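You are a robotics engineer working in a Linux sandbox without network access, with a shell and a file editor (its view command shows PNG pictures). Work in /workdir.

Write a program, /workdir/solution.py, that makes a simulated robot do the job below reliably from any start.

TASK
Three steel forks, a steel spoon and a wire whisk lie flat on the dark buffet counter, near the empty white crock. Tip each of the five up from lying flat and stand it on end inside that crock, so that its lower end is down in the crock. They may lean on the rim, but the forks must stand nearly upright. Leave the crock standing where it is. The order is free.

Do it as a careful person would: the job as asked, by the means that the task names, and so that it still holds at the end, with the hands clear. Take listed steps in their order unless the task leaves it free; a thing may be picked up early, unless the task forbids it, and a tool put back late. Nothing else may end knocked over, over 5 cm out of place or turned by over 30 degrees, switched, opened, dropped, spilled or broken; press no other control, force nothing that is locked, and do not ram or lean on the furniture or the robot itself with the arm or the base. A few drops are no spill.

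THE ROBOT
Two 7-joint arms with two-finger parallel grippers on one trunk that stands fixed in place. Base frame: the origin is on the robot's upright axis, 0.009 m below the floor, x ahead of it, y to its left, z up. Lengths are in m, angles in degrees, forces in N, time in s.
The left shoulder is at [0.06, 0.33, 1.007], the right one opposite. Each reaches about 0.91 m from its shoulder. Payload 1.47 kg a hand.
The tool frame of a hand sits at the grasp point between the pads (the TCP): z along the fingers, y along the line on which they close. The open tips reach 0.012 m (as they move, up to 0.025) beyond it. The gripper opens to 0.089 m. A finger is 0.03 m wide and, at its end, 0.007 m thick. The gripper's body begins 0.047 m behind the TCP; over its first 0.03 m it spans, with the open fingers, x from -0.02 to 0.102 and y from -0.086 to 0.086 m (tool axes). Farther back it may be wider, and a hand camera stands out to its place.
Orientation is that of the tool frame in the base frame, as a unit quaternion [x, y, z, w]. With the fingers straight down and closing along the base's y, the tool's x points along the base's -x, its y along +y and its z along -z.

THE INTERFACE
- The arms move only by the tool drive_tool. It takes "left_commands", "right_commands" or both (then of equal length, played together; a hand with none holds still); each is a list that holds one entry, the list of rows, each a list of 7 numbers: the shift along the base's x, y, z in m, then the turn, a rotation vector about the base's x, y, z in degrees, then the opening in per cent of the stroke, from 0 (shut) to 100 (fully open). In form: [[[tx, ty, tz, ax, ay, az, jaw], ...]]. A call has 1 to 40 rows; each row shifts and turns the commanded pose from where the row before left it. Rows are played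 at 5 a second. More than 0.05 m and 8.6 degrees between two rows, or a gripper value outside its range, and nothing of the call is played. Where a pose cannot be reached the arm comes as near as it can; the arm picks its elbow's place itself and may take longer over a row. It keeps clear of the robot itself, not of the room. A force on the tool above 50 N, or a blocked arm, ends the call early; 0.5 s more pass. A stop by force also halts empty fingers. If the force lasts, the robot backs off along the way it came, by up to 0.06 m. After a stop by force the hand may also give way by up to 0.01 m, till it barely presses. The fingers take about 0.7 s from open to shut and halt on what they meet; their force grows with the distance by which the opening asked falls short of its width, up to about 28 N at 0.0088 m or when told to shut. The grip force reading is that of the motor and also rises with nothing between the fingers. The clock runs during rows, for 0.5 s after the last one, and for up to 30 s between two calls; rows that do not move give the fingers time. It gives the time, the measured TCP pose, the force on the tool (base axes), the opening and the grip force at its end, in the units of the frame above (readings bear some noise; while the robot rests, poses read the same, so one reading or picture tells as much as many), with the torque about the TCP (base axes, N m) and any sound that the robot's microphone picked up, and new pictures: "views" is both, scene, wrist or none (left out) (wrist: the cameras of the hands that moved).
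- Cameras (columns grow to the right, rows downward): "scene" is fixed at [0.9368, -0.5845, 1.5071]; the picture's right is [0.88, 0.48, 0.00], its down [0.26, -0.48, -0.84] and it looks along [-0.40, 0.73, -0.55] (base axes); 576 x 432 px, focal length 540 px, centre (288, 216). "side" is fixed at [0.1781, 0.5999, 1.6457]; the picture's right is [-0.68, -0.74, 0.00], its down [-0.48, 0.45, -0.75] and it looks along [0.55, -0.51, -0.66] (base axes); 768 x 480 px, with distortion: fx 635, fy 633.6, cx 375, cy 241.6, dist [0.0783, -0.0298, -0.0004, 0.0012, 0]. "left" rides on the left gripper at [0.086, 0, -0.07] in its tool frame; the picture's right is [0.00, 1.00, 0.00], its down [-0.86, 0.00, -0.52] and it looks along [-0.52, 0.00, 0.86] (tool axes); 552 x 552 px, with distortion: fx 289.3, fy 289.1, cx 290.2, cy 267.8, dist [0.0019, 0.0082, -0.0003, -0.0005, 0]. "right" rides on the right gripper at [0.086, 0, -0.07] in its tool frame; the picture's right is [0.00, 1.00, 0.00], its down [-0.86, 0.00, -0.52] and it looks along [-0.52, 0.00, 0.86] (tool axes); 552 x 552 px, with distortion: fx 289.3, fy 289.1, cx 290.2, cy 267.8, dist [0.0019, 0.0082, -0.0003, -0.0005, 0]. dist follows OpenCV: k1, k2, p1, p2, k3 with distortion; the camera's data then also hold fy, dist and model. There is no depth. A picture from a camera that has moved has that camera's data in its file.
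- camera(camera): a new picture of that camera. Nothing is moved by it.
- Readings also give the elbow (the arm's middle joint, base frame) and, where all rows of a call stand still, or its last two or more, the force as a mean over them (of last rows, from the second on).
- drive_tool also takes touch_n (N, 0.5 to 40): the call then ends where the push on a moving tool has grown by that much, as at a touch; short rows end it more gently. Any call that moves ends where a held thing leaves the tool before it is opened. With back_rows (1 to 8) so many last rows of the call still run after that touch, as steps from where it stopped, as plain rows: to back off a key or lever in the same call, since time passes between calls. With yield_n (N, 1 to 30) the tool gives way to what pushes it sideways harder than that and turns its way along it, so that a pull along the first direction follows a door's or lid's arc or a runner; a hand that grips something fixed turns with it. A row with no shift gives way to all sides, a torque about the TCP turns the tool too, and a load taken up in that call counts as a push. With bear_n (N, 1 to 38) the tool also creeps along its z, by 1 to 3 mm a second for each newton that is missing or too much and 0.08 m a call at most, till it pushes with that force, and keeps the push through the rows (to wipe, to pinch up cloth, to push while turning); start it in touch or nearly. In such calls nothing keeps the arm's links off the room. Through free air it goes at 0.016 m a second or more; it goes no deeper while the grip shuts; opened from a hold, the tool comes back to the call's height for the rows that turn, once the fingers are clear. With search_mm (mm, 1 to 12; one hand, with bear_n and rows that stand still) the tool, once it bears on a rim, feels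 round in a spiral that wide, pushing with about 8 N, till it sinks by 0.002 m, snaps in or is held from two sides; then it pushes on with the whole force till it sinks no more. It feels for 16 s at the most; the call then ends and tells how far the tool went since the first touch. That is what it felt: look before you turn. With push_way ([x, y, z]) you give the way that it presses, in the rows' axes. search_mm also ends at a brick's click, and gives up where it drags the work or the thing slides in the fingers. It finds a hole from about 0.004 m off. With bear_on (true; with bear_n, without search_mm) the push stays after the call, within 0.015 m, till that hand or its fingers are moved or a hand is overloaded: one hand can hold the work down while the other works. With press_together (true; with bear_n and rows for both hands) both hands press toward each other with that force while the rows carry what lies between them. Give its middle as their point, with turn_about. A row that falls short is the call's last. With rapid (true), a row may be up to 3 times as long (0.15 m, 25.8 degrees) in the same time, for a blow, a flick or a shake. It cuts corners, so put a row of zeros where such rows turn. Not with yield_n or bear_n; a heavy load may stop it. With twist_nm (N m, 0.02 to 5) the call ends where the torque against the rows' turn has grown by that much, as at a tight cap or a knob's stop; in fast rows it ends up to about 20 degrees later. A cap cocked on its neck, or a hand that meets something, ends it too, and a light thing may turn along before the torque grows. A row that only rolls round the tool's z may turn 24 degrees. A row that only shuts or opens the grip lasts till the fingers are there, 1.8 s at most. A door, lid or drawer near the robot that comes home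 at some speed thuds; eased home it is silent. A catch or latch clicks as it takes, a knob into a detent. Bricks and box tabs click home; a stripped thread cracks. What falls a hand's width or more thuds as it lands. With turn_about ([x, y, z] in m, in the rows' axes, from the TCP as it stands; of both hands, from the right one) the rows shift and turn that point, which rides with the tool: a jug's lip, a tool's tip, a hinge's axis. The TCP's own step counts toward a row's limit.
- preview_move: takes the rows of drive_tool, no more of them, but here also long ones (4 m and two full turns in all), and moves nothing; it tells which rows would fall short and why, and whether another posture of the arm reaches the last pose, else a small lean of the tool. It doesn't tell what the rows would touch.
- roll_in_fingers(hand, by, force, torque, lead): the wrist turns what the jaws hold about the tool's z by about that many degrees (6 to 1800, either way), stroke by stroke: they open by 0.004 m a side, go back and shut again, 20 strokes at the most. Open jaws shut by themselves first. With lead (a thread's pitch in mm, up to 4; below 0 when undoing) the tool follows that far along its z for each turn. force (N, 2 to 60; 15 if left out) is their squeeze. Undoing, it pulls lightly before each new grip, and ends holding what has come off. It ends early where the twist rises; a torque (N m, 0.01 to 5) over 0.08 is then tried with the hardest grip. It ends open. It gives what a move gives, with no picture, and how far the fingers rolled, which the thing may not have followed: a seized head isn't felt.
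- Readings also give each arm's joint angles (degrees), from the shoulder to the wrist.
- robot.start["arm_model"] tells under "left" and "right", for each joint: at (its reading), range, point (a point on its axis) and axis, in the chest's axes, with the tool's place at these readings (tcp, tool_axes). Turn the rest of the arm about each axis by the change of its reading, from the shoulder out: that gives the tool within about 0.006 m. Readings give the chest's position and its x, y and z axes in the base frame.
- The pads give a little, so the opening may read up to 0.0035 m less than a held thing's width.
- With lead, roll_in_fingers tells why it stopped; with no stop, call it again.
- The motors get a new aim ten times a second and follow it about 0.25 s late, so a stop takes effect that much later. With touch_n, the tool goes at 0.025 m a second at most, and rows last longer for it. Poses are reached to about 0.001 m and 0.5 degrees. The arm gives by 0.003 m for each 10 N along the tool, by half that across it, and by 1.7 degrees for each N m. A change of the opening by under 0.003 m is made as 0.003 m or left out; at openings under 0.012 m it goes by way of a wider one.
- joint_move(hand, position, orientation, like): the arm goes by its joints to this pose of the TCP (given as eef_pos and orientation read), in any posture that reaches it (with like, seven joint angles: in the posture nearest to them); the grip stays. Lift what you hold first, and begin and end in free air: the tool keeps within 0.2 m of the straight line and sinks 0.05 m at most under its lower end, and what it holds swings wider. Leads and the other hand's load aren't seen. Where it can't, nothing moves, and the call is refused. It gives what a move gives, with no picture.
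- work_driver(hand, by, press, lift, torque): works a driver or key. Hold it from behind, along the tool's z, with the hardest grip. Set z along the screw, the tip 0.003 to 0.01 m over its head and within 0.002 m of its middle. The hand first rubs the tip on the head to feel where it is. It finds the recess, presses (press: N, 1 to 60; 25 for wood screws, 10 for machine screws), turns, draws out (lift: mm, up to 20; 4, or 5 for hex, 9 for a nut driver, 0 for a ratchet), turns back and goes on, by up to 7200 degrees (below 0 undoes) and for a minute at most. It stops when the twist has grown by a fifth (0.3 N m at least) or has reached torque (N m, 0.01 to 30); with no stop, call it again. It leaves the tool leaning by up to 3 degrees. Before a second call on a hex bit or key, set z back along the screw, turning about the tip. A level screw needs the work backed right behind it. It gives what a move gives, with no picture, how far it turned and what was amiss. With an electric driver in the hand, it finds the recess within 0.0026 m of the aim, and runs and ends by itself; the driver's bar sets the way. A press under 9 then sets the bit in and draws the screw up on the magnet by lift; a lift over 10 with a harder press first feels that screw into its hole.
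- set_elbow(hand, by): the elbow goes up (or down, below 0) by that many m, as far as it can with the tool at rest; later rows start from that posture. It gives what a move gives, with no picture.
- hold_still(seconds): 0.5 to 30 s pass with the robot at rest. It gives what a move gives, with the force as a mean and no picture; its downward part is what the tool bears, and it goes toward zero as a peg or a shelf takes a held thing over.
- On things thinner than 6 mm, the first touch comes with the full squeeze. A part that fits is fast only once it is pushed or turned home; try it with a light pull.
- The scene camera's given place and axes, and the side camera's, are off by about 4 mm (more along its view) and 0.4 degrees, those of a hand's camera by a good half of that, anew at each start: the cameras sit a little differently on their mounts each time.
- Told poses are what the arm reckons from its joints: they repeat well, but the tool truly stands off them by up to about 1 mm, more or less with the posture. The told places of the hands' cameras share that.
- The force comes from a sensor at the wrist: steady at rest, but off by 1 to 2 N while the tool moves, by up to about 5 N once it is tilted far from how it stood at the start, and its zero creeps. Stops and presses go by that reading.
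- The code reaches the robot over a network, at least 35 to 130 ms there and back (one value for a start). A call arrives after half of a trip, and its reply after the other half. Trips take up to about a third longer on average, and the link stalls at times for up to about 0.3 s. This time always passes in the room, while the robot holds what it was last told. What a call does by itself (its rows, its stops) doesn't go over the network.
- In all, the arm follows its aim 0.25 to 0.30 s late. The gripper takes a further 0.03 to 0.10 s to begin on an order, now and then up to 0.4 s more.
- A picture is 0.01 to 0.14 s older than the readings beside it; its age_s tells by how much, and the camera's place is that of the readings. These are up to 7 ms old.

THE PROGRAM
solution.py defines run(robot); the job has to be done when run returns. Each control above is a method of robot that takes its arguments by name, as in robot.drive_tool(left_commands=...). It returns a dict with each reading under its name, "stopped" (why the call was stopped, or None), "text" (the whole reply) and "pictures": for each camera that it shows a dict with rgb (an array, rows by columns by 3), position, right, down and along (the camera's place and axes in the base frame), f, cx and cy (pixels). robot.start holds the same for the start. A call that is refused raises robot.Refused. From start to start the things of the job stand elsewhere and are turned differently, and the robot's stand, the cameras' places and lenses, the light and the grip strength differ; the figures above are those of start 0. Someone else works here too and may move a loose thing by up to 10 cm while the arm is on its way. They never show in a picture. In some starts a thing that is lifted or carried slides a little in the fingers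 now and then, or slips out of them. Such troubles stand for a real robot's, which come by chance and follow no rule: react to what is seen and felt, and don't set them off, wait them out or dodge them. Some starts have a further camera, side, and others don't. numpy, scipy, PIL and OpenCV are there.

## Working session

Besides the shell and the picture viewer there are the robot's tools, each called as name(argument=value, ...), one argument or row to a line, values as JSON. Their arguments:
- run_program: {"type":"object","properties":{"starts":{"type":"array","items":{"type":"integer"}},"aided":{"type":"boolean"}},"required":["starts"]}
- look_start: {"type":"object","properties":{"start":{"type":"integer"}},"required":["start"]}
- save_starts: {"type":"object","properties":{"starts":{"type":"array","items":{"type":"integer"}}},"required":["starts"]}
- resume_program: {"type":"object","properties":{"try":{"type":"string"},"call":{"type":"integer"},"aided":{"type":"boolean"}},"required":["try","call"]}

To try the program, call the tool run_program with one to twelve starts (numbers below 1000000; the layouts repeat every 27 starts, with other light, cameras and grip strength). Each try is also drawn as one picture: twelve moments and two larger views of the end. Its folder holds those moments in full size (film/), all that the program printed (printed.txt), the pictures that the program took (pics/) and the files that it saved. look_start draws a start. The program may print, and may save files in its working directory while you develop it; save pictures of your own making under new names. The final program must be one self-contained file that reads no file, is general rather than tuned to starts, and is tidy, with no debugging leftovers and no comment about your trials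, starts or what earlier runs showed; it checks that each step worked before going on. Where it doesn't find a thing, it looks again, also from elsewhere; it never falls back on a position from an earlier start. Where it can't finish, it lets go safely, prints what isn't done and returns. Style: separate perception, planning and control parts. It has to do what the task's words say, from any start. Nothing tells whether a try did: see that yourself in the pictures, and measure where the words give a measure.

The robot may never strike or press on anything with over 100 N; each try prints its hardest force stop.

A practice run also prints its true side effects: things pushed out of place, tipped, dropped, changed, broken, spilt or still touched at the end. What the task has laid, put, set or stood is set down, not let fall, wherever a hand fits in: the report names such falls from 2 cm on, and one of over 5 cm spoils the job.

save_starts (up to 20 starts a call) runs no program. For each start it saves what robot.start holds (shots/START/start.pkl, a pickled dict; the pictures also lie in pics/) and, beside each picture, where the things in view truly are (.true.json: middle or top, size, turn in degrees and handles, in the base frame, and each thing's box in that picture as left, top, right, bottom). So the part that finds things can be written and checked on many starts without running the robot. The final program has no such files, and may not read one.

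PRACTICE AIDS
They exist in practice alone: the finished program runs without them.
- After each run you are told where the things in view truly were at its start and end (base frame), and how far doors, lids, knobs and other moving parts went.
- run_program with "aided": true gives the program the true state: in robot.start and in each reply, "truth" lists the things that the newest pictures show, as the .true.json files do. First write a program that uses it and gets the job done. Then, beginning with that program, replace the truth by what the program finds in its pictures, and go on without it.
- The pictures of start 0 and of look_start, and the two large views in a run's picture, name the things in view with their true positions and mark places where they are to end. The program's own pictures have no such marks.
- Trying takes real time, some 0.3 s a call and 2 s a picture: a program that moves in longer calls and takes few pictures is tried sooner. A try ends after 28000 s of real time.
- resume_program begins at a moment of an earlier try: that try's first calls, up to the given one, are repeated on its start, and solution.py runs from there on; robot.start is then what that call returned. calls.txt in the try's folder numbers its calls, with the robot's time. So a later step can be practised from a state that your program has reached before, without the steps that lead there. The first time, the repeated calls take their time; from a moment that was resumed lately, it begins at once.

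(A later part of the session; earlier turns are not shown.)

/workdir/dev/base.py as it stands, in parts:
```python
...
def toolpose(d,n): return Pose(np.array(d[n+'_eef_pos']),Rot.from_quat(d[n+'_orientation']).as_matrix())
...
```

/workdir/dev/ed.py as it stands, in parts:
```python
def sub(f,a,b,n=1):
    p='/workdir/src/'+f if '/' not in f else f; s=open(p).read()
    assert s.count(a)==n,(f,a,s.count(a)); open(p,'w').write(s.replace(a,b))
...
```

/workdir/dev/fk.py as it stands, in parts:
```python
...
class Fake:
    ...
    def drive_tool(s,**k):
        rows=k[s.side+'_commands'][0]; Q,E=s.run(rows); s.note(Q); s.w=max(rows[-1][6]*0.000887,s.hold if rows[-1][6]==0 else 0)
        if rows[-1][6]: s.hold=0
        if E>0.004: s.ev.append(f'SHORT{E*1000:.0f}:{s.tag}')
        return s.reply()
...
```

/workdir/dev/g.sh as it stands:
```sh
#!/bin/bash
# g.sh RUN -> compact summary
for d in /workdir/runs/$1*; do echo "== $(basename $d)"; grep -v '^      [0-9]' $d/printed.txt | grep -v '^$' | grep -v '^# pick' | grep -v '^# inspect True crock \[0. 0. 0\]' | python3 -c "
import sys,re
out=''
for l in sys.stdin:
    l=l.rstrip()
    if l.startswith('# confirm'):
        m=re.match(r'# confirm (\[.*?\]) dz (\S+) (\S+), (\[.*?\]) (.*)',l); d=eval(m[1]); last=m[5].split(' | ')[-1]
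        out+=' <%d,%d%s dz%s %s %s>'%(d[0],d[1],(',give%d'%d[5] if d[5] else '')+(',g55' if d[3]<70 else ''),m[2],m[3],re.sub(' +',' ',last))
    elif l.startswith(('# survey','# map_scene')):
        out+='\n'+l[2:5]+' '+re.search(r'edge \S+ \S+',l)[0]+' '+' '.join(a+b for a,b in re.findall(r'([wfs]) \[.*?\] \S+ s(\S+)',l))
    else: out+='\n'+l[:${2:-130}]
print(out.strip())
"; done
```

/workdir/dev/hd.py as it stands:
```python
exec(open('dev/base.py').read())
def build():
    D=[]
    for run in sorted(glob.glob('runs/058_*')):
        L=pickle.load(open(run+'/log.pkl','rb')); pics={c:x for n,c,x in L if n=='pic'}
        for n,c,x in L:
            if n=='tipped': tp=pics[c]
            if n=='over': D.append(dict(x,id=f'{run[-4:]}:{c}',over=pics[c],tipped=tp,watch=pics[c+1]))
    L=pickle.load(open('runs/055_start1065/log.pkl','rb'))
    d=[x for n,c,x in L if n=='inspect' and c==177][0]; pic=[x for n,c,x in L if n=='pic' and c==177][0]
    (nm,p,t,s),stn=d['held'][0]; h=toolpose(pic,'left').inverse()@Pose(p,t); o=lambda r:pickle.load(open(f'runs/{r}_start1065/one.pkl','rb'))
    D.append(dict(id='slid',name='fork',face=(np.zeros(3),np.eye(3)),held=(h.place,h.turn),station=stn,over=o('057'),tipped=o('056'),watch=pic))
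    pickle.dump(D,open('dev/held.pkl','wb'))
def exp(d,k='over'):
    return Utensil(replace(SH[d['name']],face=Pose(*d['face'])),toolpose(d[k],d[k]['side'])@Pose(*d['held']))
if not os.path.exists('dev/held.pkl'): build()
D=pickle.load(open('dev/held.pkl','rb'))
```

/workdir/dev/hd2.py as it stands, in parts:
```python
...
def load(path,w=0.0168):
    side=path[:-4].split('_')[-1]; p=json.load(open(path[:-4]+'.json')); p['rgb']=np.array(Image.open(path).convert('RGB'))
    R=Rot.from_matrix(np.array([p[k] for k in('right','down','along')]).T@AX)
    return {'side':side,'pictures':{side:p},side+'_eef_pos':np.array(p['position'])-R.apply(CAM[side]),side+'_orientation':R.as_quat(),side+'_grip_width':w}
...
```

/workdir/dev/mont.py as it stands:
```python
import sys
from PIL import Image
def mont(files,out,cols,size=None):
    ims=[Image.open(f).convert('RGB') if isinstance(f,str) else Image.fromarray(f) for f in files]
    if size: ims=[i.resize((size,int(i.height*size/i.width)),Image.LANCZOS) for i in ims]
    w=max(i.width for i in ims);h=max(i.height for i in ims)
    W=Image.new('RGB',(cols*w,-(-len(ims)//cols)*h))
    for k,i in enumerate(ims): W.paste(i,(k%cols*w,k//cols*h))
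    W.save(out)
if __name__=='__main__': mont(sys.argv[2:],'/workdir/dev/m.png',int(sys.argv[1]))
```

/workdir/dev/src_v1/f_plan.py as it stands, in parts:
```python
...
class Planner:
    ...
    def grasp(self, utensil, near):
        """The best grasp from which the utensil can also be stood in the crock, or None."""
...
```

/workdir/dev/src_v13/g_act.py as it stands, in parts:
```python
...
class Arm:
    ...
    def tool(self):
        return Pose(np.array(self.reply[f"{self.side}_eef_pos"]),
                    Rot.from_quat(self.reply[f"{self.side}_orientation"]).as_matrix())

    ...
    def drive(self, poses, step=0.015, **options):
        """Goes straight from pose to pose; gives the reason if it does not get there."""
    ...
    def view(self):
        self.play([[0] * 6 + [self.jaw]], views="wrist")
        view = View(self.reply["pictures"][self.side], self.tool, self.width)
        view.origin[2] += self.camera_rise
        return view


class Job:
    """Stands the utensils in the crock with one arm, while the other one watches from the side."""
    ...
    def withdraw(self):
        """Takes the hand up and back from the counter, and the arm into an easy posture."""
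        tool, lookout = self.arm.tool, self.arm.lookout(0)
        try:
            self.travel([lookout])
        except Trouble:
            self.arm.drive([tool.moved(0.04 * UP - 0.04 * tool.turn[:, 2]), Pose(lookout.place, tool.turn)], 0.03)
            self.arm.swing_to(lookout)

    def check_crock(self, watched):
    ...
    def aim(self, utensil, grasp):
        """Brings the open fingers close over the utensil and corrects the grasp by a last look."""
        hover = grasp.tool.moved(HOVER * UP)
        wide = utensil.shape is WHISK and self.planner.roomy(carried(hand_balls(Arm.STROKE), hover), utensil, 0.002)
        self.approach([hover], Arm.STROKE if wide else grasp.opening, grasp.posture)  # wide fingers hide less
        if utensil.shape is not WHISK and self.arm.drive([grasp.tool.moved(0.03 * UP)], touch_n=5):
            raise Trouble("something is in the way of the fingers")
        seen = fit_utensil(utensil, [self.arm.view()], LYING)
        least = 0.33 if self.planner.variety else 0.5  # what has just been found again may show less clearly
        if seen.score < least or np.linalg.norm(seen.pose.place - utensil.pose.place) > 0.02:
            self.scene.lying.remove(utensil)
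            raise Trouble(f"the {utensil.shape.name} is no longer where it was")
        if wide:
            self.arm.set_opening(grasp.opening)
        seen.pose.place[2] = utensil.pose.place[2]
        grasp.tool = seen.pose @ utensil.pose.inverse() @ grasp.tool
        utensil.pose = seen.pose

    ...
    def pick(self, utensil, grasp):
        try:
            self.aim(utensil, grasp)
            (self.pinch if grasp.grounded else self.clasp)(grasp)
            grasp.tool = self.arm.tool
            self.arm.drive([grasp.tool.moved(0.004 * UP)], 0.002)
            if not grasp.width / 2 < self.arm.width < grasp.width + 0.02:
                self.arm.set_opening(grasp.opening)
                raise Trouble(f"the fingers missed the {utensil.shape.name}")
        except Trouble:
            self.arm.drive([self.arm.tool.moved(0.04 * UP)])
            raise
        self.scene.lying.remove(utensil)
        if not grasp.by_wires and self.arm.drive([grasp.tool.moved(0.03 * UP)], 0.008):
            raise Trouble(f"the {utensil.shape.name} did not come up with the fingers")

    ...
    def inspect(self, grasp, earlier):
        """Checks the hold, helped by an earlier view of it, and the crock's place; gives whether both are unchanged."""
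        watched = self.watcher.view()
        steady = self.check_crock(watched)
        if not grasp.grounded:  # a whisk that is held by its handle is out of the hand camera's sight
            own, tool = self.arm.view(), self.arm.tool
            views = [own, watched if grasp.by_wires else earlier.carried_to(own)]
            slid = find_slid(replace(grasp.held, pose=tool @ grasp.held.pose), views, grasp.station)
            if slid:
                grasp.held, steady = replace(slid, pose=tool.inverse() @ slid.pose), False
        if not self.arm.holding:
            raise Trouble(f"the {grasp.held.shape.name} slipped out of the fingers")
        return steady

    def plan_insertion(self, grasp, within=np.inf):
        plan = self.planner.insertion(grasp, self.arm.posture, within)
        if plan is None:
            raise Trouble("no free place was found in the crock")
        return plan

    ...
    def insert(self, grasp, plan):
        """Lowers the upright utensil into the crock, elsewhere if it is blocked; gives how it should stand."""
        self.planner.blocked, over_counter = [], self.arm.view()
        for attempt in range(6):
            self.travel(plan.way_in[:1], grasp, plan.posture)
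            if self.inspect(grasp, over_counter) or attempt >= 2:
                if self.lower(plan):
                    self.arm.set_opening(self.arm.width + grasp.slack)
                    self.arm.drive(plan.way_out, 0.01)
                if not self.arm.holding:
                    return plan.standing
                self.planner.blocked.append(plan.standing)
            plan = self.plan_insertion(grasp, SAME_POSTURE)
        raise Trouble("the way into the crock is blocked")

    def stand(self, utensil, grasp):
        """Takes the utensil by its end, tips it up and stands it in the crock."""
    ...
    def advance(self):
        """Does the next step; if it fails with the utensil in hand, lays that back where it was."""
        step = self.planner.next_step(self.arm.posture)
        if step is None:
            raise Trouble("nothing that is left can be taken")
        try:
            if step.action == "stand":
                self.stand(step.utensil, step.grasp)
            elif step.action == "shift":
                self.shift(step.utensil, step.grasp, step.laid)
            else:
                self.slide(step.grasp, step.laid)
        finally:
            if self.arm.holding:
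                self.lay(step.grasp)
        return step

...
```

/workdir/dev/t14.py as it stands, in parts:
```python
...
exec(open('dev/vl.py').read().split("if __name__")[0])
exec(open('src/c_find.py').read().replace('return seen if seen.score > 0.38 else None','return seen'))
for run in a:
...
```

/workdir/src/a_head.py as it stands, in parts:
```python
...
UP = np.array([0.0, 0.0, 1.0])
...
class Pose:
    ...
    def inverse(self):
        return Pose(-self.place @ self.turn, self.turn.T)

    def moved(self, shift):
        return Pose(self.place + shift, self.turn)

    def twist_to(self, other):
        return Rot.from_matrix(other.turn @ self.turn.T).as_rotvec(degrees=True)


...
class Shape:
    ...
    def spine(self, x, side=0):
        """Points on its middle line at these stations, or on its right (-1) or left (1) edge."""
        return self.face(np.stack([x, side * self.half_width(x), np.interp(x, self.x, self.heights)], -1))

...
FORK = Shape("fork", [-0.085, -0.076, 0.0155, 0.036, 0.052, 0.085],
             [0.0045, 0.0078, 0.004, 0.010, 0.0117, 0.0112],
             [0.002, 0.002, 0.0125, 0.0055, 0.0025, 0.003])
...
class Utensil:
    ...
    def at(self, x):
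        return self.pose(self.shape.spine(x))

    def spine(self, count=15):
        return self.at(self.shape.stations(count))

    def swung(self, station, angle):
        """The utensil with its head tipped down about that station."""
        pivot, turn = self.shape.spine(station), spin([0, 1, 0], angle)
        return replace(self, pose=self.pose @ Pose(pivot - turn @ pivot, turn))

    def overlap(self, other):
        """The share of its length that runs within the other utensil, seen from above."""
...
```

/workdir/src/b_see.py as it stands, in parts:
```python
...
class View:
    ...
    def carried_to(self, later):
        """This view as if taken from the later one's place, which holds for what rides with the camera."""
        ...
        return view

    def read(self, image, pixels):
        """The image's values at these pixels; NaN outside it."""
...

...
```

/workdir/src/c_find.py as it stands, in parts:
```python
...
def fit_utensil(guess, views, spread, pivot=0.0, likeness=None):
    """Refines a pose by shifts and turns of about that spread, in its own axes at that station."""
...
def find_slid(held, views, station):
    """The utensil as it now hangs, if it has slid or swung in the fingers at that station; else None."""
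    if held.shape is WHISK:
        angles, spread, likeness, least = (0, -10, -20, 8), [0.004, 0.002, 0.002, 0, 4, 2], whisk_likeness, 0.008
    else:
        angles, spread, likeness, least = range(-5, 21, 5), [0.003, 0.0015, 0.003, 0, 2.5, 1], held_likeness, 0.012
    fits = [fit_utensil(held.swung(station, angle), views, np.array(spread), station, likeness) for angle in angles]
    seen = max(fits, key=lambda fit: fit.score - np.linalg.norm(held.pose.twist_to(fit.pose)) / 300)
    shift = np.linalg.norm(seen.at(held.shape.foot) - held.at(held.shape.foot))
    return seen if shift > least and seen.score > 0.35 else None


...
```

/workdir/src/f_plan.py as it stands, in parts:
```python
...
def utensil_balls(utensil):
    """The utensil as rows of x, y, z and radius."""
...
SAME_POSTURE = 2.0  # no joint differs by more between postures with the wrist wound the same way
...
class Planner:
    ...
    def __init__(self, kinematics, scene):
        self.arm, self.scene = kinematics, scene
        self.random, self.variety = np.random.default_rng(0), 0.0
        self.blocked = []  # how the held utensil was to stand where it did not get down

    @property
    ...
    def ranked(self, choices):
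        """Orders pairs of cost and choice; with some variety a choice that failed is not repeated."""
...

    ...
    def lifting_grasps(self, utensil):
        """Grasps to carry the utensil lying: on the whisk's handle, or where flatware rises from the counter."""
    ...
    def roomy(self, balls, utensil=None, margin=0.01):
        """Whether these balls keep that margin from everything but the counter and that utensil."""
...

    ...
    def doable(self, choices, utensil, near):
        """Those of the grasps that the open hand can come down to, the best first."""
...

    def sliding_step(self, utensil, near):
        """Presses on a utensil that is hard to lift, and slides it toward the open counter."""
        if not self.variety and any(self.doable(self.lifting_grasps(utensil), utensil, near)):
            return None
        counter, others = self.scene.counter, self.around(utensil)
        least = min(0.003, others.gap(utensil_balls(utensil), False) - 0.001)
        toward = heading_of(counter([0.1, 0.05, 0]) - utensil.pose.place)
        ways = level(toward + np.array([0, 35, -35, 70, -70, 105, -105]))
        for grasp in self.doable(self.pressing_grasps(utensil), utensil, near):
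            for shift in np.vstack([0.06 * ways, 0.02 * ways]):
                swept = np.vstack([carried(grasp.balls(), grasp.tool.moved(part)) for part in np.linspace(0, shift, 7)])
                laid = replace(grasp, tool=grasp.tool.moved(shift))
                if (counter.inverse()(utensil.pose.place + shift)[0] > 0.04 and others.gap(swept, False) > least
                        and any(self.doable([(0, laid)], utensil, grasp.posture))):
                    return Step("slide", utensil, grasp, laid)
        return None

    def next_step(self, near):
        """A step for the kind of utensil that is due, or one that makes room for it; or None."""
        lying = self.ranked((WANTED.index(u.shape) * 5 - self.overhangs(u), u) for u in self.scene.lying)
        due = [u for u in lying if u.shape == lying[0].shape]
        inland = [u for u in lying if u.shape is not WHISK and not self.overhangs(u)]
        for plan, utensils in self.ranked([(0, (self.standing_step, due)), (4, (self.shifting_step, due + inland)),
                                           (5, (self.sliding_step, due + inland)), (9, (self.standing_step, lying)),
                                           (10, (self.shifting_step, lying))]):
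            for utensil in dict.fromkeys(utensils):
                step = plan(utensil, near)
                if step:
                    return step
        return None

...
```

```bash
cd /workdir && dev/g.sh 060 200; grep -h '^# \(inspect\|pick\)' runs/060_start1198/printed.txt | cut -c1-150; grep -n -B8 -A6 'did not come up' runs/060_start1194/printed.txt | cut -c1-260; cat dev/z_resume.py | head -20
```

```text
== 060_start1189
sur edge 0.248 -3 w0.75 s0.85 f0.84 f0.79 f0.75 <-45,-40 dz-0 0.91 s[0 0 0] t81>
# inspect False crock [0. 0. 0] score 0.46 shift [-2.  0. -2] turn [-0. -5.  2] err [-2 -2 -9] t92 <20,20 dz-9 0.6 w[-1 -1 -5] t72> <125,-50 dz-1 0.8 f[ 3 -1 0] t100> <-180,0 dz0 0.85 f[1 1 0] t98> <-125,50 dz-1 0.78 f[-1 1 0] t99>
All five stand in the crock
== 060_start1194
sur edge 0.233 -4 w0.66 f0.84 f0.78 f0.76 s0.76 <-45,-40 dz-3 0.89 s[ 1 0 -1] t83>
Looking again: the whisk is no longer where it was
sur edge 0.233 -4 w0.65 f0.86 f0.79 f0.77 <44,40 dz-3 0.61 w[-14 -8 -2] t93> <125,-50 dz-4 0.75 f[ 1 -2 -1] t99> <180,0 dz-4 0.88 f[2 1 0] t100>
Looking again: stopped in row 12 (left hand): the held thing left the tool; the commanded pose is now the measured one
sur edge 0.233 -4 f0.83 <-125,50 dz-5 0.93 f[1 0 0] t103>
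All five stand in the crock
== 060_start1198
sur edge 0.237 -4 w0.74 f0.87 f0.86 f0.85 s0.80 <-45,-40 dz-2 0.91 s[ 0 -2 -1] t81> <44,40 dz-5 0.58 w[-1 -3 0] t76> <125,-50 dz-2 0.82 f[ 2 -1 -1] t99> <-180,0 dz-2 0.89 f[4 2 0] t100> <-125,50 dz-1 0.88 f[ 0 3 -1] t99>
All five stand in the crock
# pick s [0.642, -0.049, 0.848] 153 s0.80 aim - st -0.002 w 0.0111 [1 0 2] t0
# pick s [0.585, -0.015, 0.847] -4 s1.00 aim - st -0.072 w 0.0168 [3 0 3] t1
# inspect True crock [0. 0. 0] score 0.00 shift [ 0. -0.  0] turn [0. 0. 0] err [-1  3 -3] t90
# pick w [0.681, 0.348, 0.848] -166 s0.74 aim - st -0.036 w 0.0201 [6 4 2] t0
# inspect True crock [0. 0. 0] score 0.00 shift [-0.  0.  0] turn [0. 0. 0] err [-1 -1 -7] t86
# pick f [0.604, 0.049, 0.848] -17 s0.87 aim - st -0.002 w 0.0108 [0 1 2] t0
# pick f [0.59, 0.065, 0.847] -3 s1.00 aim - st -0.074 w 0.0168 [ 4 -1  3] t2
# inspect True crock [0. 0. 0] score 0.00 shift [0. 0. 0] turn [0. 0. 0] err [ 1  4 -3] t94
# pick f [0.667, 0.231, 0.848] 178 s0.86 aim - st -0.002 w 0.0111 [1 1 1] t1
# pick f [0.6, 0.204, 0.847] -5 s1.00 aim - st -0.074 w 0.0168 [ 3 -1  3] t2
# inspect True crock [0. 0. 0] score 0.00 shift [ 0. -0.  0] turn [0. 0. 0] err [-2  2 -3] t88
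# pick f [0.611, 0.136, 0.848] -4 s0.85 aim - st -0.002 w 0.0111 [0 1 2] t0
# pick f [0.595, 0.124, 0.847] -3 s1.00 aim - st -0.074 w 0.0168 [3 0 3] t2
# inspect True crock [0. 0. 0] score 0.00 shift [0. 0. 0] turn [0. 0. 0] err [-2  0 -2] t94

# ---- resume support: restore what the earlier try knew ----
def _resume(RUN,CALL):
    R=pickle.load(open(f'/workdir/runs/{RUN}/log.pkl','rb')); st=R[0][2]; d=[x for n,c,x in R if n in('advance','survey','map_scene') and c<=CALL][-1]
    SH={'fork':FORK,'spoon':SPOON,'whisk':WHISK}; U=lambda t:Utensil(SH[t[0]],Pose(t[1],t[2]),t[3])
    init=Job.__init__
    def i2(self,robot):
        for k in('arm_model','chest position','chest axes'): robot.start.setdefault(k,st[k])
        init(self,robot)
    Job.__init__=i2
    def stations(self):
        crock=d['crock']; self.arm,self.watcher=sorted(self.arms,key=lambda arm:np.linalg.norm(arm.kinematics.shoulder-crock))
        self.scene=Scene(Pose(*d['counter']),crock,[U(t) for t in d['lying']],[U(t) for t in d['standing']],carried(hand_balls(Arm.STROKE)+[0,0,0,0.04],self.watcher.tool))
        self.planner=Planner(self.arm.kinematics,self.scene); self.sighting,_=fit_crock([self.watcher.view()],crock,0.01); self.touched=True
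        self.arm.camera_rise=crock[2]-[x for n,c,x in R if n in('survey','map_scene')][0]['crock'][2]; self.look_inside()
    Job.take_up_stations=stations
```

```bash
cd /workdir && cat > solution.py <<'E'
import pickle
def run(robot):
    r=robot.drive_tool(left_commands=[[[0]*7]],views="both")
    pickle.dump((robot.start,r),open('one.pkl','wb'))
    for t in r['truth']:
        if t['name'] in('fork','spoon','whisk','cutlery crock'): print({k:t[k] for k in('name','centre','yaw','tilt','foot_top_z')})
    print(r['left_eef_pos'],r['left_orientation'])
E
python - <<'E'
exec(open('/workdir/dev/hd2.py').read())
L=pickle.load(open('runs/060_start1198/log.pkl','rb')); pics=[(c,x) for n,c,x in L if n=='pic']
for n,c,x in L:
    if n=='inspect' and x['held'][0][0][0]!='whisk':
        (nm,p,t,s),stn=x['held'][0]; own=[y for k,y in pics if k<=c and y['side']=='left']; o=vw(own[-1]); h=Utensil(SH[nm],Pose(p,t))
        views=[o,vw(own[-2]).carried_to(o)]
        fits=[fit_utensil(h.swung(stn,a),views,np.array([0.003,0.0015,0.003,0,2.5,1]),stn,held_likeness) for a in range(-5,21,5)]
        s=max(fits,key=lambda fit:fit.score-np.linalg.norm(h.pose.twist_to(fit.pose))/300)
        r=h.pose.inverse()@s.pose; cc=h.shape.spine(stn)
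        print(c,nm,np.round(np.degrees(np.arcsin((toolpose(own[-1],'left').inverse()@h.pose).turn[2,0]))),round(s.score,2),np.round((r(cc)-cc)*1000),np.round(Rot.from_matrix(r.turn).as_rotvec(degrees=True),1),np.round(1e3*np.linalg.norm(s.at(0.085)-h.at(0.085))),'nominal tilt',np.round(np.degrees(np.arccos(t[2,2]))))
E
```

```text
52 spoon 45.0 1.75 [ 1. -1. -4.] [-0.  -1.8  0.4] 1.0 nominal tilt 92.0
125 fork 45.0 2.53 [ -2.  -1. -12.] [-0.  -3.3  0.6] 3.0 nominal tilt 95.0
169 fork 30.0 2.46 [-0. -1. -6.] [-0.  -0.4  0.8] 4.0 nominal tilt 90.0
215 fork 45.0 2.42 [-1. -1. -7.] [-0.  -1.4  0.7] 3.0 nominal tilt 95.0
```

resume_program(
  try="059_start1198",
  call=169,
  aided=true,
)

```text
start 1198: the program ran to its end; ended at 340 s after 1 calls; force stops 0; side effects: crock fork8 is still touched; picture: runs/061_start1198/film.png
truly, at the start (base frame, m): fork middle [0.605, 0.049, 0.853], turned -17.0 degrees; fork middle [0.612, 0.137, 0.853], turned -4.0 degrees; fork middle [0.667, 0.231, 0.853], turned 178.0 degrees; spoon middle [0.642, -0.049, 0.853], turned 153.0 degrees; cutlery crock middle [0.777, 0.078, 0.914], turned -90.0 degrees; whisk middle [0.674, 0.345, 0.873], turned -166.0 degrees; serving tongs middle [0.542, -0.304, 0.889], turned -90.0 degrees; bread loaf middle [0.647, -0.228, 0.91], turned -91.0 degrees
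truly, at the end (base frame, m): fork middle [0.769, 0.12, 0.936], turned -72.0 degrees; fork middle [0.612, 0.137, 0.853], turned -4.0 degrees; fork middle [0.756, 0.085, 1.085], turned -172.0 degrees; spoon middle [0.795, 0.044, 0.934], turned 121.0 degrees; cutlery crock middle [0.777, 0.078, 0.914], turned -90.0 degrees; whisk middle [0.811, 0.095, 0.997], turned 25.0 degrees; granola dispenser knob middle [0.933, 0.085, 1.046], turned to -0.0 degrees (shut 0.0, open 360.0); oat rings dispenser knob middle [0.946, 0.274, 1.046], turned to -0.0 degrees (shut 0.0, open 360.0); granola dispenser middle [0.974, 0.082, 1.101], turned -94.0 degrees; granola dispenser lid middle [0.998, 0.08, 1.363], turned to -0.0 degrees (shut 0.0, open 88.0); oat rings dispenser middle [0.987, 0.272, 1.101], turned -94.0 degrees; oat rings dispenser lid middle [1.011, 0.27, 1.363], turned to -0.0 degrees (shut 0.0, open 88.0); serving tongs middle [0.542, -0.304, 0.889], turned -90.0 degrees; bread loaf middle [0.635, -0.404, 0.91], turned -91.0 degrees; cereal-side toaster cancel button middle [0.774, -0.205, 0.884], slid to -0.0 (shut 0.0, open 0.002); cereal-side toaster lever middle [0.892, -0.243, 0.969], slid to -0.0 (shut 0.0, open 0.076)
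truly, parts that move: milk jug lid turns from 0 (shut) to 85 (open) degrees: -0 at the start, -0 to -0 on the way, -0 at the end; cereal-side toaster cancel button slides from 0 (shut) to 2 (open) mm: -0 at the start, -0 to -0 on the way, -0 at the end; cereal-side toaster browning dial turns from 0 (shut) to 250 (open) degrees: 100 at the start, 100 to 100 on the way, 100 at the end; granola dispenser knob turns from 0 (shut) to 360 (open) degrees: -0 at the start, -0 to -0 on the way, -0 at the end; oat rings dispenser knob turns from 0 (shut) to 360 (open) degrees: -0 at the start, -0 to -0 on the way, -0 at the end; cereal cabinet drawer slides from 0 (shut) to 400 (open) mm: 0 at the start, 0 to 0 on the way, 0 at the end; corn flakes dispenser knob turns from 0 (shut) to 360 (open) degrees: -0 at the start, -0 to -0 on the way, -0 at the end; cereal-side toaster lever slides from 0 (shut) to 76 (open) mm: -0 at the start, -0 to -0 on the way, -0 at the end
{'name': 'fork', 'centre': [0.769, 0.12, 0.936], 'yaw': -72.0, 'tilt': 99, 'foot_top_z': [0.851, 1.021]}
{'name': 'fork', 'centre': [0.612, 0.137, 0.853], 'yaw': -4.0, 'tilt': 0, 'foot_top_z': [0.846, 0.86]}
{'name': 'fork', 'centre': [0.756, 0.085, 1.085], 'yaw': -172.0, 'tilt': 89, 'foot_top_z': [0.999, 1.17]}
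{'name': 'spoon', 'centre': [0.795, 0.044, 0.934], 'yaw': 121.0, 'tilt': 82, 'foot_top_z': [0.851, 1.017]}
{'name': 'cutlery crock', 'centre': [0.777, 0.078, 0.914], 'yaw': -90.0, 'tilt': 0, 'foot_top_z': [0.846, 0.981]}
{'name': 'whisk', 'centre': [0.811, 0.095, 0.997], 'yaw': 25.0, 'tilt': 77, 'foot_top_z': [0.85, 1.144]}
[0.7415, 0.0915, 1.1541] [0.147, 0.852, -0.085, 0.495]
```

```bash
cd /workdir && cp dev/final_v13.py solution.py && cat > dev/hd3.py <<'E'
exec(open('/workdir/dev/hd2.py').read())
E=pickle.load(open('dev/held2.pkl','rb'))
def from_log(pattern):
    out=[]
    for run in sorted(glob.glob(pattern)):
        L=pickle.load(open(run+'/log.pkl','rb')); pics=[(c,x) for n,c,x in L if n=='pic']
        for n,c,x in L:
            if n=='inspect' and x['held'][0][0][0]!='whisk':
                (nm,p,t,s),stn=x['held'][0]; before=[y for k,y in pics if k<=c]; side=before[-1]['side']; own=[y for y in before if y['side']==side]
                h=toolpose(own[-1],side).inverse()@Pose(p,t)
                out.append(dict(id=f'{run[-4:]}:{c}a',name=nm,face=(np.zeros(3),np.eye(3)),held=(h.place,h.turn),station=stn,over=own[-1],tipped=own[-2],watch=before[-2]))
    return out
if not os.path.exists('dev/held3.pkl'): pickle.dump(from_log('runs/060_*'),open('dev/held3.pkl','wb'))
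A=D+E+pickle.load(open('dev/held3.pkl','rb'))
for d in A: d['tilt']=int(round(np.degrees(np.arcsin(d['held'][1][2,0]))))
def rel(h,s,st):
    r=h.pose.inverse()@s.pose; c=h.shape.spine(st); f=h.shape.spine(h.shape.foot)
    return np.concatenate([(r(c)-c)*1000,Rot.from_matrix(r.turn).as_rotvec(degrees=True)[1:],(r(f)-f)*1000,[s.score]])
np.set_printoptions(precision=1,suppress=True,linewidth=200)
E
cat > /tmp/a.py <<'E'
exec(open('/workdir/dev/hd3.py').read())
R=[]
for d in A:
    o=vw(d['over']); views=[o,vw(d['tipped']).carried_to(o)]; h=exp(d); stn=d['station']
    fits=[fit_utensil(h.swung(stn,a),views,np.array([0.003,0.0015,0.003,0,2.5,1]),stn,held_likeness) for a in range(-5,21,5)]
    s=max(fits,key=lambda fit:fit.score-np.linalg.norm(h.pose.twist_to(fit.pose))/300)
    R.append(rel(h,s,stn))
    if np.linalg.norm(R[-1][5:8])>7: print(d['id'],d['name'],d['tilt'],R[-1])
R=np.array(R)
for nm in('fork','spoon'):
    for t in(45,38,30):
        m=np.array([d['name']==nm and d['tilt']==t and d['id']!='slid' for d in A])
        print(nm,t,m.sum(),R[m].mean(0),R[m].std(0))
d=[d for d in A if d['id']=='slid'][0]; h=exp(d)
print([ (t['centre'],t['tilt'],t['yaw'],t['foot_top_z']) for t in d['over']['truth'] if t['name']=='fork'],np.round(h.pose([0,0,0.007])*1000),np.degrees(np.arccos(h.pose.turn[2,2])),np.round(h.pose.turn*100))
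E
export OMP_NUM_THREADS=1 OPENBLAS_NUM_THREADS=1; time python /tmp/a.py
```

```text
1157:165 fork 30 [-6.6  0.2 -7.3 -0.9  1.  -6.6  3.1 -4.8  2.5]
1165:204 fork 45 [  3.1  -1.   -1.9   3.8   1.5   2.8   3.1 -12.4   2.3]
slid fork 38 [  0.9   2.   -4.8   8.9  -0.5  -0.9   0.6 -29.6   2.5]
1191:204 fork 45 [ 0.1  0.8  5.  -1.2  0.2  0.1  1.5  8.2  2.1]
1193:203 fork 30 [-1.3 -0.3 -7.1  0.5 -0.  -1.3 -0.4 -8.3  2.3]
1194:177 fork 45 [-2.1 -1.8 -7.8 -0.2  1.  -2.1  0.9 -7.2  2.3]
1194:226 fork 38 [-1.4 -1.5 -5.6  0.6  0.9 -1.4  1.1 -7.3  2.2]
1195:203 fork 38 [-2.2  2.  -3.9  0.7  0.6 -2.2  3.5 -5.9  2.5]
1198:203 fork 30 [  2.2  -1.3  -1.    5.5   0.7   1.6   0.6 -16.3   2.4]
1194:179a fork 38 [-1.2 -1.5 -4.3  1.6  1.2 -1.3  1.8 -8.6  2.2]
1194:261a fork 45 [-0.9 -1.5 -3.3  1.5  1.4 -1.   2.5 -7.3  2.3]
fork 45 59 [-1.  -0.3 -5.9 -2.1  0.4 -1.2  1.  -0.1  2.4] [1.1 1.4 2.9 1.4 0.8 1.1 1.3 3.6 0.1]
fork 38 16 [-1.4 -0.2 -5.4 -1.3  0.5 -1.5  1.1 -1.7  2.5] [0.9 1.3 1.7 1.3 0.4 1.  0.9 3.1 0.2]
fork 30 6 [-1.6 -0.3 -5.5  0.2  0.5 -1.8  1.  -6.2  2.4] [2.7 1.1 2.1 2.5 0.4 2.5 1.3 5.  0.1]
spoon 45 23 [ 0.3 -0.3 -2.8 -1.5  0.2  0.1  0.4  1.2  1.7] [0.7 1.4 2.  0.9 0.7 0.7 0.9 2.7 0. ]
spoon 38 3 [-0.3  1.  -5.8 -2.7  0.1 -0.7  1.2  1.5  1.7] [0.4 0.5 0.8 0.3 0.5 0.4 1.1 0.3 0. ]
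spoon 30 1 [ 1.3 -1.5 -2.1  0.6  0.6  1.3  0.2 -3.7  1.7] [0. 0. 0. 0. 0. 0. 0. 0. 0.]
[([0.816, 0.169, 0.941], 100, -67.0, [0.856, 1.026]), ([0.649, 0.137, 0.859], 0, -3.0, [0.852, 0.866]), ([0.805, 0.139, 1.089], 103, -8.0, [1.004, 1.173])] [ 789.  141. 1085.] 98.22797566685615 [[ 14. -25. -96.]
 [ -3. -97.  25.]
 [-99.  -0. -14.]]
real	1m2.531s
user	1m1.509s
sys	0m0.639s
```

```bash
cd /workdir && d=runs/059_start1189/pics; python - <<'E'
import sys; sys.path.insert(0,'/workdir/dev')
from mont import mont
d='/workdir/runs/059_start1189/pics/'
mont([d+n+'_left.png' for n in('017','032','046','061','091','119','174','190')],'/tmp/m.png',4,400)
E
sed -n 20,150p runs/059_start1189/calls.txt | awk '{printf "%s:%s:%s ", $1,$2,substr($4,1,1)}'; for n in 032 061 091 119 174; do cut -c1-170 $d/${n}_left.json; echo; done
```

```text
20:35.4:d 21:53.2:d 22:53.4:p 23:56.2:d 24:58.0:d 25:58.9:d 26:60.3:d 27:63.2:j 28:64.8:j 29:67.2:d 30:68.1:d 31:69.7:j 32:70.5:d 33:72.3:j 34:73.2:d 35:74.6:j 36:75.5:d 37:76.3:d 38:80.3:j 39:82.0:j 40:82.8:d 41:86.7:j 42:87.6:d 43:104.4:d 44:104.5:p 45:107.3:d 46:109.2:d 47:110.0:d 48:112.6:d 49:113.8:d 50:116.3:j 51:118.5:j 52:121.0:j 53:122.7:d 54:123.5:d 55:125.2:j 56:126.0:d 57:127.5:j 58:128.4:d 59:129.8:j 60:130.6:d 61:131.5:d 62:135.5:j 63:138.2:j 64:139.0:d 65:143.6:j 66:144.4:d 67:163.4:d 68:163.5:p 69:166.3:d 70:168.2:d 71:169.0:d 72:171.6:d 73:172.8:d 74:175.3:j 75:177.6:j 76:179.2:j 77:180.9:d 78:181.7:d 79:183.4:j 80:184.3:d 81:186.9:j 82:187.8:d 83:189.3:j 84:190.1:d 85:191.0:d 86:196.1:j 87:197.6:j 88:198.4:d 89:202.2:j 90:203.1:d 91:222.2:d 92:222.3:p 93:225.6:d 94:227.4:d 95:228.3:d 96:230.3:d 97:232.4:d 98:234.3:j 99:236.8:j 100:238.5:j 101:240.2:j 102:241.8:d 103:242.7:d 104:244.3:j 105:245.1:d 106:246.8:j 107:247.7:d 108:250.0:j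 109:251.7:d 110:252.5:d 111:256.6:j 112:258.5:j 113:259.3:d 114:263.1:j 115:263.9:d 116:283.1:d 117:283.2:p 118:286.5:d 119:288.4:d 120:291.7:d 121:295.5:d 122:297.0:d 123:300.0:j 124:301.4:j 125:304.1:d 126:304.9:d 127:306.4:j 128:307.3:d 129:309.0:j 130:309.9:d 131:312.1:j 132:313.8:d 133:314.7:d 134:318.8:j 135:320.4:j 136:321.3:d 137:325.1:j 138:325.9:d 139:344.6:d 140:344.8:p 141:347.7:d 142:349.6:d 143:350.4:d 144:352.9:d 145:355.5:d 146:357.7:d 147:359.0:d 148:360.4:d 149:360.6:p 150:362.4:d {"position": [0.7171, -0.0725, 1.0012], "right": [0.0652, -0.9979, 0.0017], "down": [-0.9795, -0.0637, 0.1914], "along": [-0.1909, -0.0141, -0.9815], "f": 289.3, "cx": 29

{"position": [0.6331, -0.1358, 1.0168], "right": [-0.233, -0.9725, -0.0001], "down": [-0.9192, 0.2203, -0.3264], "along": [0.3174, -0.076, -0.9452], "f": 289.3, "cx": 290

{"position": [0.6336, -0.1365, 1.0178], "right": [-0.2379, -0.9713, -0.0032], "down": [-0.919, 0.2261, -0.3228], "along": [0.3143, -0.0738, -0.9465], "f": 289.3, "cx": 29

{"position": [0.6935, -0.1631, 1.0017], "right": [-0.4749, -0.8801, 0.0047], "down": [-0.8624, 0.4665, 0.1967], "along": [-0.1753, 0.0894, -0.9804], "f": 289.3, "cx": 290

{"position": [0.705, -0.0848, 1.0024], "right": [0.0229, -0.9997, 0.0028], "down": [-0.9817, -0.022, 0.1895], "along": [-0.1893, -0.0071, -0.9819], "f": 289.3, "cx": 290.
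```

View /tmp/m.png

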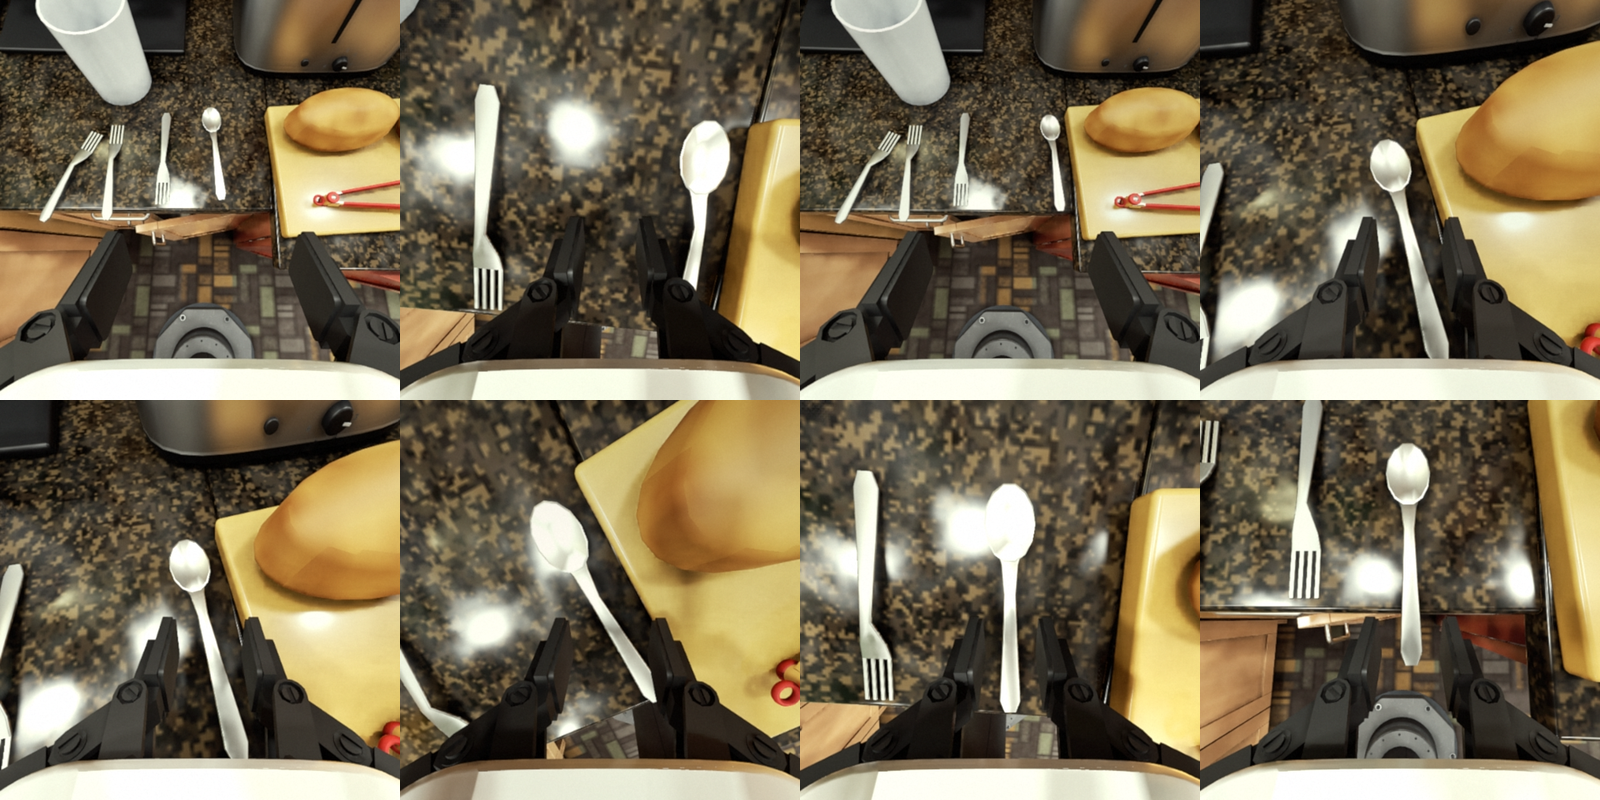

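```bash
cd /workdir && cat dev/ed.py && python - <<'E'
exec(open('/workdir/dev/ed.py').read())
sub('c_find.py',"held_likeness, 0.012","held_likeness, 0.02")
sub('f_plan.py','''        self.blocked = []  # how the held utensil was to stand where it did not get down
''','''        self.blocked = []  # how the utensil that is due was to stand where it did not get down
        self.missed = []  # the utensil that the fingers did not get round in the last step
''')
sub('f_plan.py','''        """Presses on a utensil that is hard to lift, and slides it toward the open counter."""
        if not self.variety and any(self.doable(self.lifting_grasps(utensil), utensil, near)):
            return None
''','''        """Presses on a utensil that is hard to lift, and slides it toward the open counter."""
        if not (self.variety or self.hemmed_in(utensil)):
            if any(self.doable(self.lifting_grasps(utensil), utensil, near)):
                return None
''')
sub('f_plan.py','''    def sliding_step(self, utensil, near):
''','''    def hemmed_in(self, utensil):
        """Whether the fingers have just missed the utensil, and it lies close to something else."""
        missed = any(utensil.overlap(other) > 0.5 for other in self.missed)
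        return missed and not self.roomy(utensil_balls(utensil), utensil, 0.02)

    def sliding_step(self, utensil, near):
''')
sub('f_plan.py','''        for plan, utensils in self.ranked([(0, (self.standing_step, due)), (4, (self.shifting_step, due + inland)),
                                           (5, (self.sliding_step, due + inland)), (9, (self.standing_step, lying)),
                                           (10, (self.shifting_step, lying))]):
''','''        for plan, utensils in self.ranked([(-4, (self.sliding_step, filter(self.hemmed_in, lying))),
                                           (0, (self.standing_step, due)), (4, (self.shifting_step, due + inland)),
                                           (5, (self.sliding_step, due + inland)), (9, (self.standing_step, lying)),
                                           (10, (self.shifting_step, lying))]):
''')
sub('g_act.py','''            self.aim(utensil, grasp)
            (self.pinch''','''            self.aim(utensil, grasp)
            self.planner.missed = [utensil]  # until it is held
            (self.pinch''')
sub('g_act.py','''        self.scene.lying.remove(utensil)
        if not grasp.by_wires and''','''        self.planner.missed = []
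        self.scene.lying.remove(utensil)
        if not grasp.by_wires and''')
sub('g_act.py','''        step = self.planner.next_step(self.arm.posture)
''','''        step = self.planner.next_step(self.arm.posture)
        self.planner.missed = []
''')
sub('g_act.py','''        self.planner.blocked, over_counter = [], self.arm.view()
''','''        over_counter, first_cost = self.arm.view(), plan.cost
''')
sub('g_act.py','''                if not self.arm.holding:
                    return plan.standing
''','''                if not self.arm.holding:
                    self.planner.blocked = []
                    return plan.standing
''')
sub('g_act.py','''            plan = self.plan_insertion(grasp, SAME_POSTURE)
''','''            plan = self.plan_insertion(grasp, SAME_POSTURE)
            if grasp.held.shape == FORK and plan.cost > first_cost + 10 and not self.planner.variety:
                break  # it is better taken anew than crowded in against the other forks
''')
E
dev/b.sh final; awk 'length>120' solution.py; cat dev/fk.py; cat dev/z_drop.py
```

```text
def sub(f,a,b,n=1):
    p='/workdir/src/'+f if '/' not in f else f; s=open(p).read()
    assert s.count(a)==n,(f,a,s.count(a)); open(p,'w').write(s.replace(a,b))
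def between(f,a,b,new):
    p='/workdir/src/'+f if '/' not in f else f; s=open(p).read(); i=s.index(a); j=s.index(b,i) if b else len(s)
    open(p,'w').write(s[:i]+new+s[j:])
1613 solution.py
# whole job with a kinematic stand-in robot; perception stubbed
exec(open('dev/st.py').read().split("if __name__=='__main__':\n    for s in map")[0])
class Fake:
    class Refused(Exception): pass
    def __init__(s,st,side,q):
        s.start,s.side,s.q,s.w=st,side,q,0.0887; s.K=Kinematics(st,side); s.K.low,s.K.high=np.radians(np.array(st['arm_model'][side]['range']).T); s.room=(9,''); s.gap=(9,''); s.ev=[]; s.tag=''; s.hold=0
    def reply(s,stopped=None):
        t=s.K.tools([s.q])[0]; return {'stopped':stopped,s.side+'_eef_pos':t.place.tolist(),s.side+'_orientation':Rot.from_matrix(t.turn).as_quat(),s.side+'_joint angles':np.degrees(s.q),s.side+'_grip_width':s.w}
    def run(s,rows):
        q=s.q[None]; t=s.K.tools(q)[0]; Q=[]; E=0
        for r in np.array(rows):
            for _ in range(2):
                t=Pose(t.place+r[:3]/2,Rot.from_rotvec(r[3:6]/2,degrees=True).as_matrix()@t.turn); q,e=s.K.descend(q,t.place,t.turn,3); Q.append(q[0]); E=max(E,e[0])
        return np.array(Q),E
    def note(s,Q):
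        f=np.vstack(s.K.forearms(Q)); s.room=min(s.room,(s.scene.room(f),s.tag)); s.gap=min(s.gap,(s.scene.gap(f),s.tag)); s.q=Q[-1]; s.q3=max(getattr(s,'q3',(0,'')),(round(np.degrees(np.abs(Q[:,2]).max())),s.tag))
    def drive_tool(s,**k):
        rows=k[s.side+'_commands'][0]; Q,E=s.run(rows); s.note(Q); s.w=max(rows[-1][6]*0.000887,s.hold if rows[-1][6]==0 else 0)
        if rows[-1][6]: s.hold=0
        if E>0.004: s.ev.append(f'SHORT{E*1000:.0f}:{s.tag}')
        return s.reply()
    def preview_move(s,**k): return {s.side+' hand would fall short':1} if s.run(k[s.side+'_commands'][0])[1]>0.003 else {}
    def set_elbow(s,hand,by):
        q=s.q[None]; t=s.K.tools(q)[0]; h=lambda q:s.K.forward(q)[2][0,3,2]; goal=h(q)+by; Q=[q[0]]
        for _ in range(200):
            tcp,tool,pts,ax=s.K.forward(q); Jm=np.concatenate([np.cross(ax,tcp[:,None]-pts),ax],2)[0].T; n=np.linalg.svd(Jm)[2][-1]
            c=[s.K.descend(q+k*n,t.place,t.turn,3) for k in(-.04,.04)]; c=[a for a,e in c if e[0]<5e-4]
            if not c: break
            b=max(c,key=h)
            if h(b)<h(q)+1e-5 or h(q)>goal: break
            q=b; Q.append(q[0])
        s.ev.append('E%.0f/%.0f:%s'%(by*1000,(goal-h(q))*1000,s.tag)); s.note(np.array(Q)); return s.reply()
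    def joint_move(s,like,**k):
        if s.hold: s.ev.append('J:'+s.tag)
        s.note(np.linspace(s.q,np.radians(like),20)); return s.reply()
class J(Job):
    def __init__(s,P,st):
        side='left' if P.arm.shoulder[1]>0 else 'right'; sc=P.scene
        s.robot=R=Fake(st,side,P.arm.postures(sc.counter.place+0.22*UP,tool_turn(P.outward,45))[0]); R.scene=sc
        s.arm=Arm(R,side); s.arm.reply=R.reply(); s.arm.view=lambda:None; s.scene,s.planner,s.touched,s.inside=sc,P,True,[]
    def take_up_stations(s): pass
    def survey(s,r): s.robot.tag='peer'; s.look_inside()
    def pinch(s,g): s.arm.drive([g.tool]); s.robot.hold=g.width; s.arm.set_opening(0)
    clasp=pinch
    def inspect(s,g,e): return True
    def lower(s,p): s.robot.tag+='.low'; s.arm.drive(p.way_in[1:]+p.way_over); s.robot.ev+=[f'[{p.cost:.0f}]']*int(p.cost>9); return True
    def insert(s,g,p): s.robot.tag+='.ins'; return Job.insert(s,g,p)
    def confirm(s,e): s.robot.tag='peer'; e.score=1; s.scene.standing.append(e); s.look_inside()
    def stand(s,u,g): s.robot.tag='C' if g.by_wires else u.shape.name[0].upper(); s.robot.ev.append(s.robot.tag); Job.stand(s,u,g)
    def shift(s,u,g,l): s.robot.tag=u.shape.name[0]; s.robot.ev.append(s.robot.tag); Job.shift(s,u,g,l)
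    def slide(s,g,l):
        s.robot.tag='drag'; s.robot.ev.append('drag'); Job.slide(s,g,l); u=min(s.scene.lying,key=lambda u:np.linalg.norm(u.pose.place-(g.tool@g.held.pose).place)); u.pose=u.pose.moved(l.tool.place-g.tool.place)
fit_utensil=lambda u,*a:Utensil(u.shape,u.pose.moved(0*UP),1.0)
_print=print
_gl=Planner.glidable
def gl(s,w):
    r=_gl(s,w)
    if not r: R.ev+=['~'+R.tag]*(R.ev[-1:]!=['~'+R.tag])
    return r
Planner.glidable=gl
def setup(n):
    if n.isdigit(): n=int(n); return disturbed(n)[0],pickle.load(open(f'shots/{n%27}/start.pkl','rb'))
    if n[0]=='j':
        n=int(n[1:]); P=load(n%27); R=np.random.default_rng(n); sc=P.scene; dz=R.uniform(-.012,.012)
        for u in sc.lying: u.pose=Pose(u.pose.place+[*R.normal(0,0.003,2),dz],spin(UP,R.normal(0,1))@u.pose.turn)
        sc.crock=sc.crock+[*R.normal(0,0.002,2),dz]; h=heading_of(sc.counter.turn[:,0])+R.normal(0,1); sc.counter=Pose(sc.crock-0.25*level(h),spin(UP,h))
        return P,pickle.load(open(f'shots/{n%27}/start.pkl','rb'))
    n,_,i=n.partition(':'); L=pickle.load(open(f'runs/{n}/log.pkl','rb')); st=L[0][2]; d=[x for a,c,x in L if a=='survey'][int(i or 0)]
    k=min((Kinematics(st,a) for a in('left','right')),key=lambda k:np.linalg.norm(k.shoulder-d['crock']))
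    U=lambda l:[Utensil(SH[a],Pose(p,t),s) for a,p,t,s in l]
    return Planner(k,Scene(Pose(*d['counter']),d['crock'],U(d['lying']),U(d['standing']),np.array([[9,9,9,0.1]]))),st
if __name__=='__main__':
    for n in sys.argv[1:]:
        P,st=setup(n); j=J(P,st); R=j.robot; print=lambda t:R.ev.append('!'+t[15:40]+'!'); t=time.time()
        for u in P.scene.lying: u.score=1
        j.work(); _print(n,R.side[0],'room %.0f %s gap %.0f %s |'%(R.room[0]*1000,R.room[1],R.gap[0]*1000,R.gap[1]),'q3',*R.q3,'|',*R.ev,'MISSING'*bool(j.missing()),'%.0fs'%(time.time()-t),flush=True)

# ---- practice: let go of a carried utensil now and then, to exercise the recovery ----
_D={'on':False,'left':3}
def _mark(name):
    old=getattr(Job,name)
    def new(self,poses,grasp=None,like=None):
        if 'R' not in _D: _D['R']=np.random.default_rng(int(abs(self.scene.crock[0])*1e7))
        _D['on']=grasp is not None and abs(poses[0](grasp.held.at(0.08))[2]-poses[0](grasp.held.at(-0.08))[2])>0.1; _D['g']=grasp; _D['j']=self
        try: return old(self,poses,grasp,like)
        finally: _D['on']=False
    setattr(Job,name,new)
_mark('travel')
_play=Arm.play
def _p2(self,rows,**o):
    if _D['on'] and _D['left'] and _D['R'].random()<0.22:
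        _D['left']-=1; _D['on']=False; g=_D['g']; up=abs(self.tool(g.held.at(0.08))[2]-self.tool(g.held.at(-0.08))[2])>0.1
        n=int(len(rows)*(_D['R'].uniform(0.1,0.6) if up else _D['R'].uniform(0.4,1)))+1
        s=_play(self,rows[:n],**o)
        if s: return s
        C=_D['j'].scene.counter.inverse()@self.tool; f,t=C(g.held.at(g.foot)),C(g.held.at(-g.foot))
        self.set_opening(self.width+0.02); self.set_opening(self.width)
        T=[(np.round(100*_D['j'].scene.counter.inverse()(x['centre'])).astype(int).tolist(),x['tilt']) for x in _T['t'] if x['name']==g.held.shape.name]
        print('# DROP',g.held.shape.name,'foot',np.round(100*f),'lean %.0f toward %.0f'%(np.degrees(np.arccos(unit(t-f)[2])),heading_of(t-f)),T)
        return 'dropped for practice'
    return _play(self,rows,**o)
Arm.play=_p2
```

```bash
cd /workdir && python - <<'E'
exec(open('/workdir/dev/ed.py').read())
sub('g_act.py','''            self.planner.missed = [utensil]  # until it is held
''','')
sub('g_act.py','''        self.planner.missed = []
        self.scene.lying.remove(utensil)
''','''        self.scene.lying.remove(utensil)
''')
sub('g_act.py','''        except Trouble:
            self.arm.drive([self.arm.tool.moved(0.04 * UP)])
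''','''        except Trouble:
            self.planner.missed = [utensil] if utensil in self.scene.lying else []
            self.arm.drive([self.arm.tool.moved(0.04 * UP)])
''')
E
dev/b.sh && cat >> solution.py <<'E'

_st=pickle.load(open('/workdir/runs/060_start1189/log.pkl','rb'))[0][2]
_init=Job.__init__
def _i2(self,robot):
    for k in('arm_model','chest position','chest axes'): robot.start.setdefault(k,_st[k])
    robot.start['pictures']=_st['pictures']
    _init(self,robot)
Job.__init__=_i2
_lo2=Job.lower; _B={}
def _lower2(j,plan):
    if plan.standing.shape==FORK and len(j.scene.standing)==3:
        f=plan.standing.at(0.085); _B.setdefault('f',f)
        if np.linalg.norm(f-_B['f'])<0.012:
            print('# FAKE BLOCK',round(plan.cost,1)); return False
    return _lo2(j,plan)
Job.lower=_lower2
E
```

```text
1688 solution.py
```

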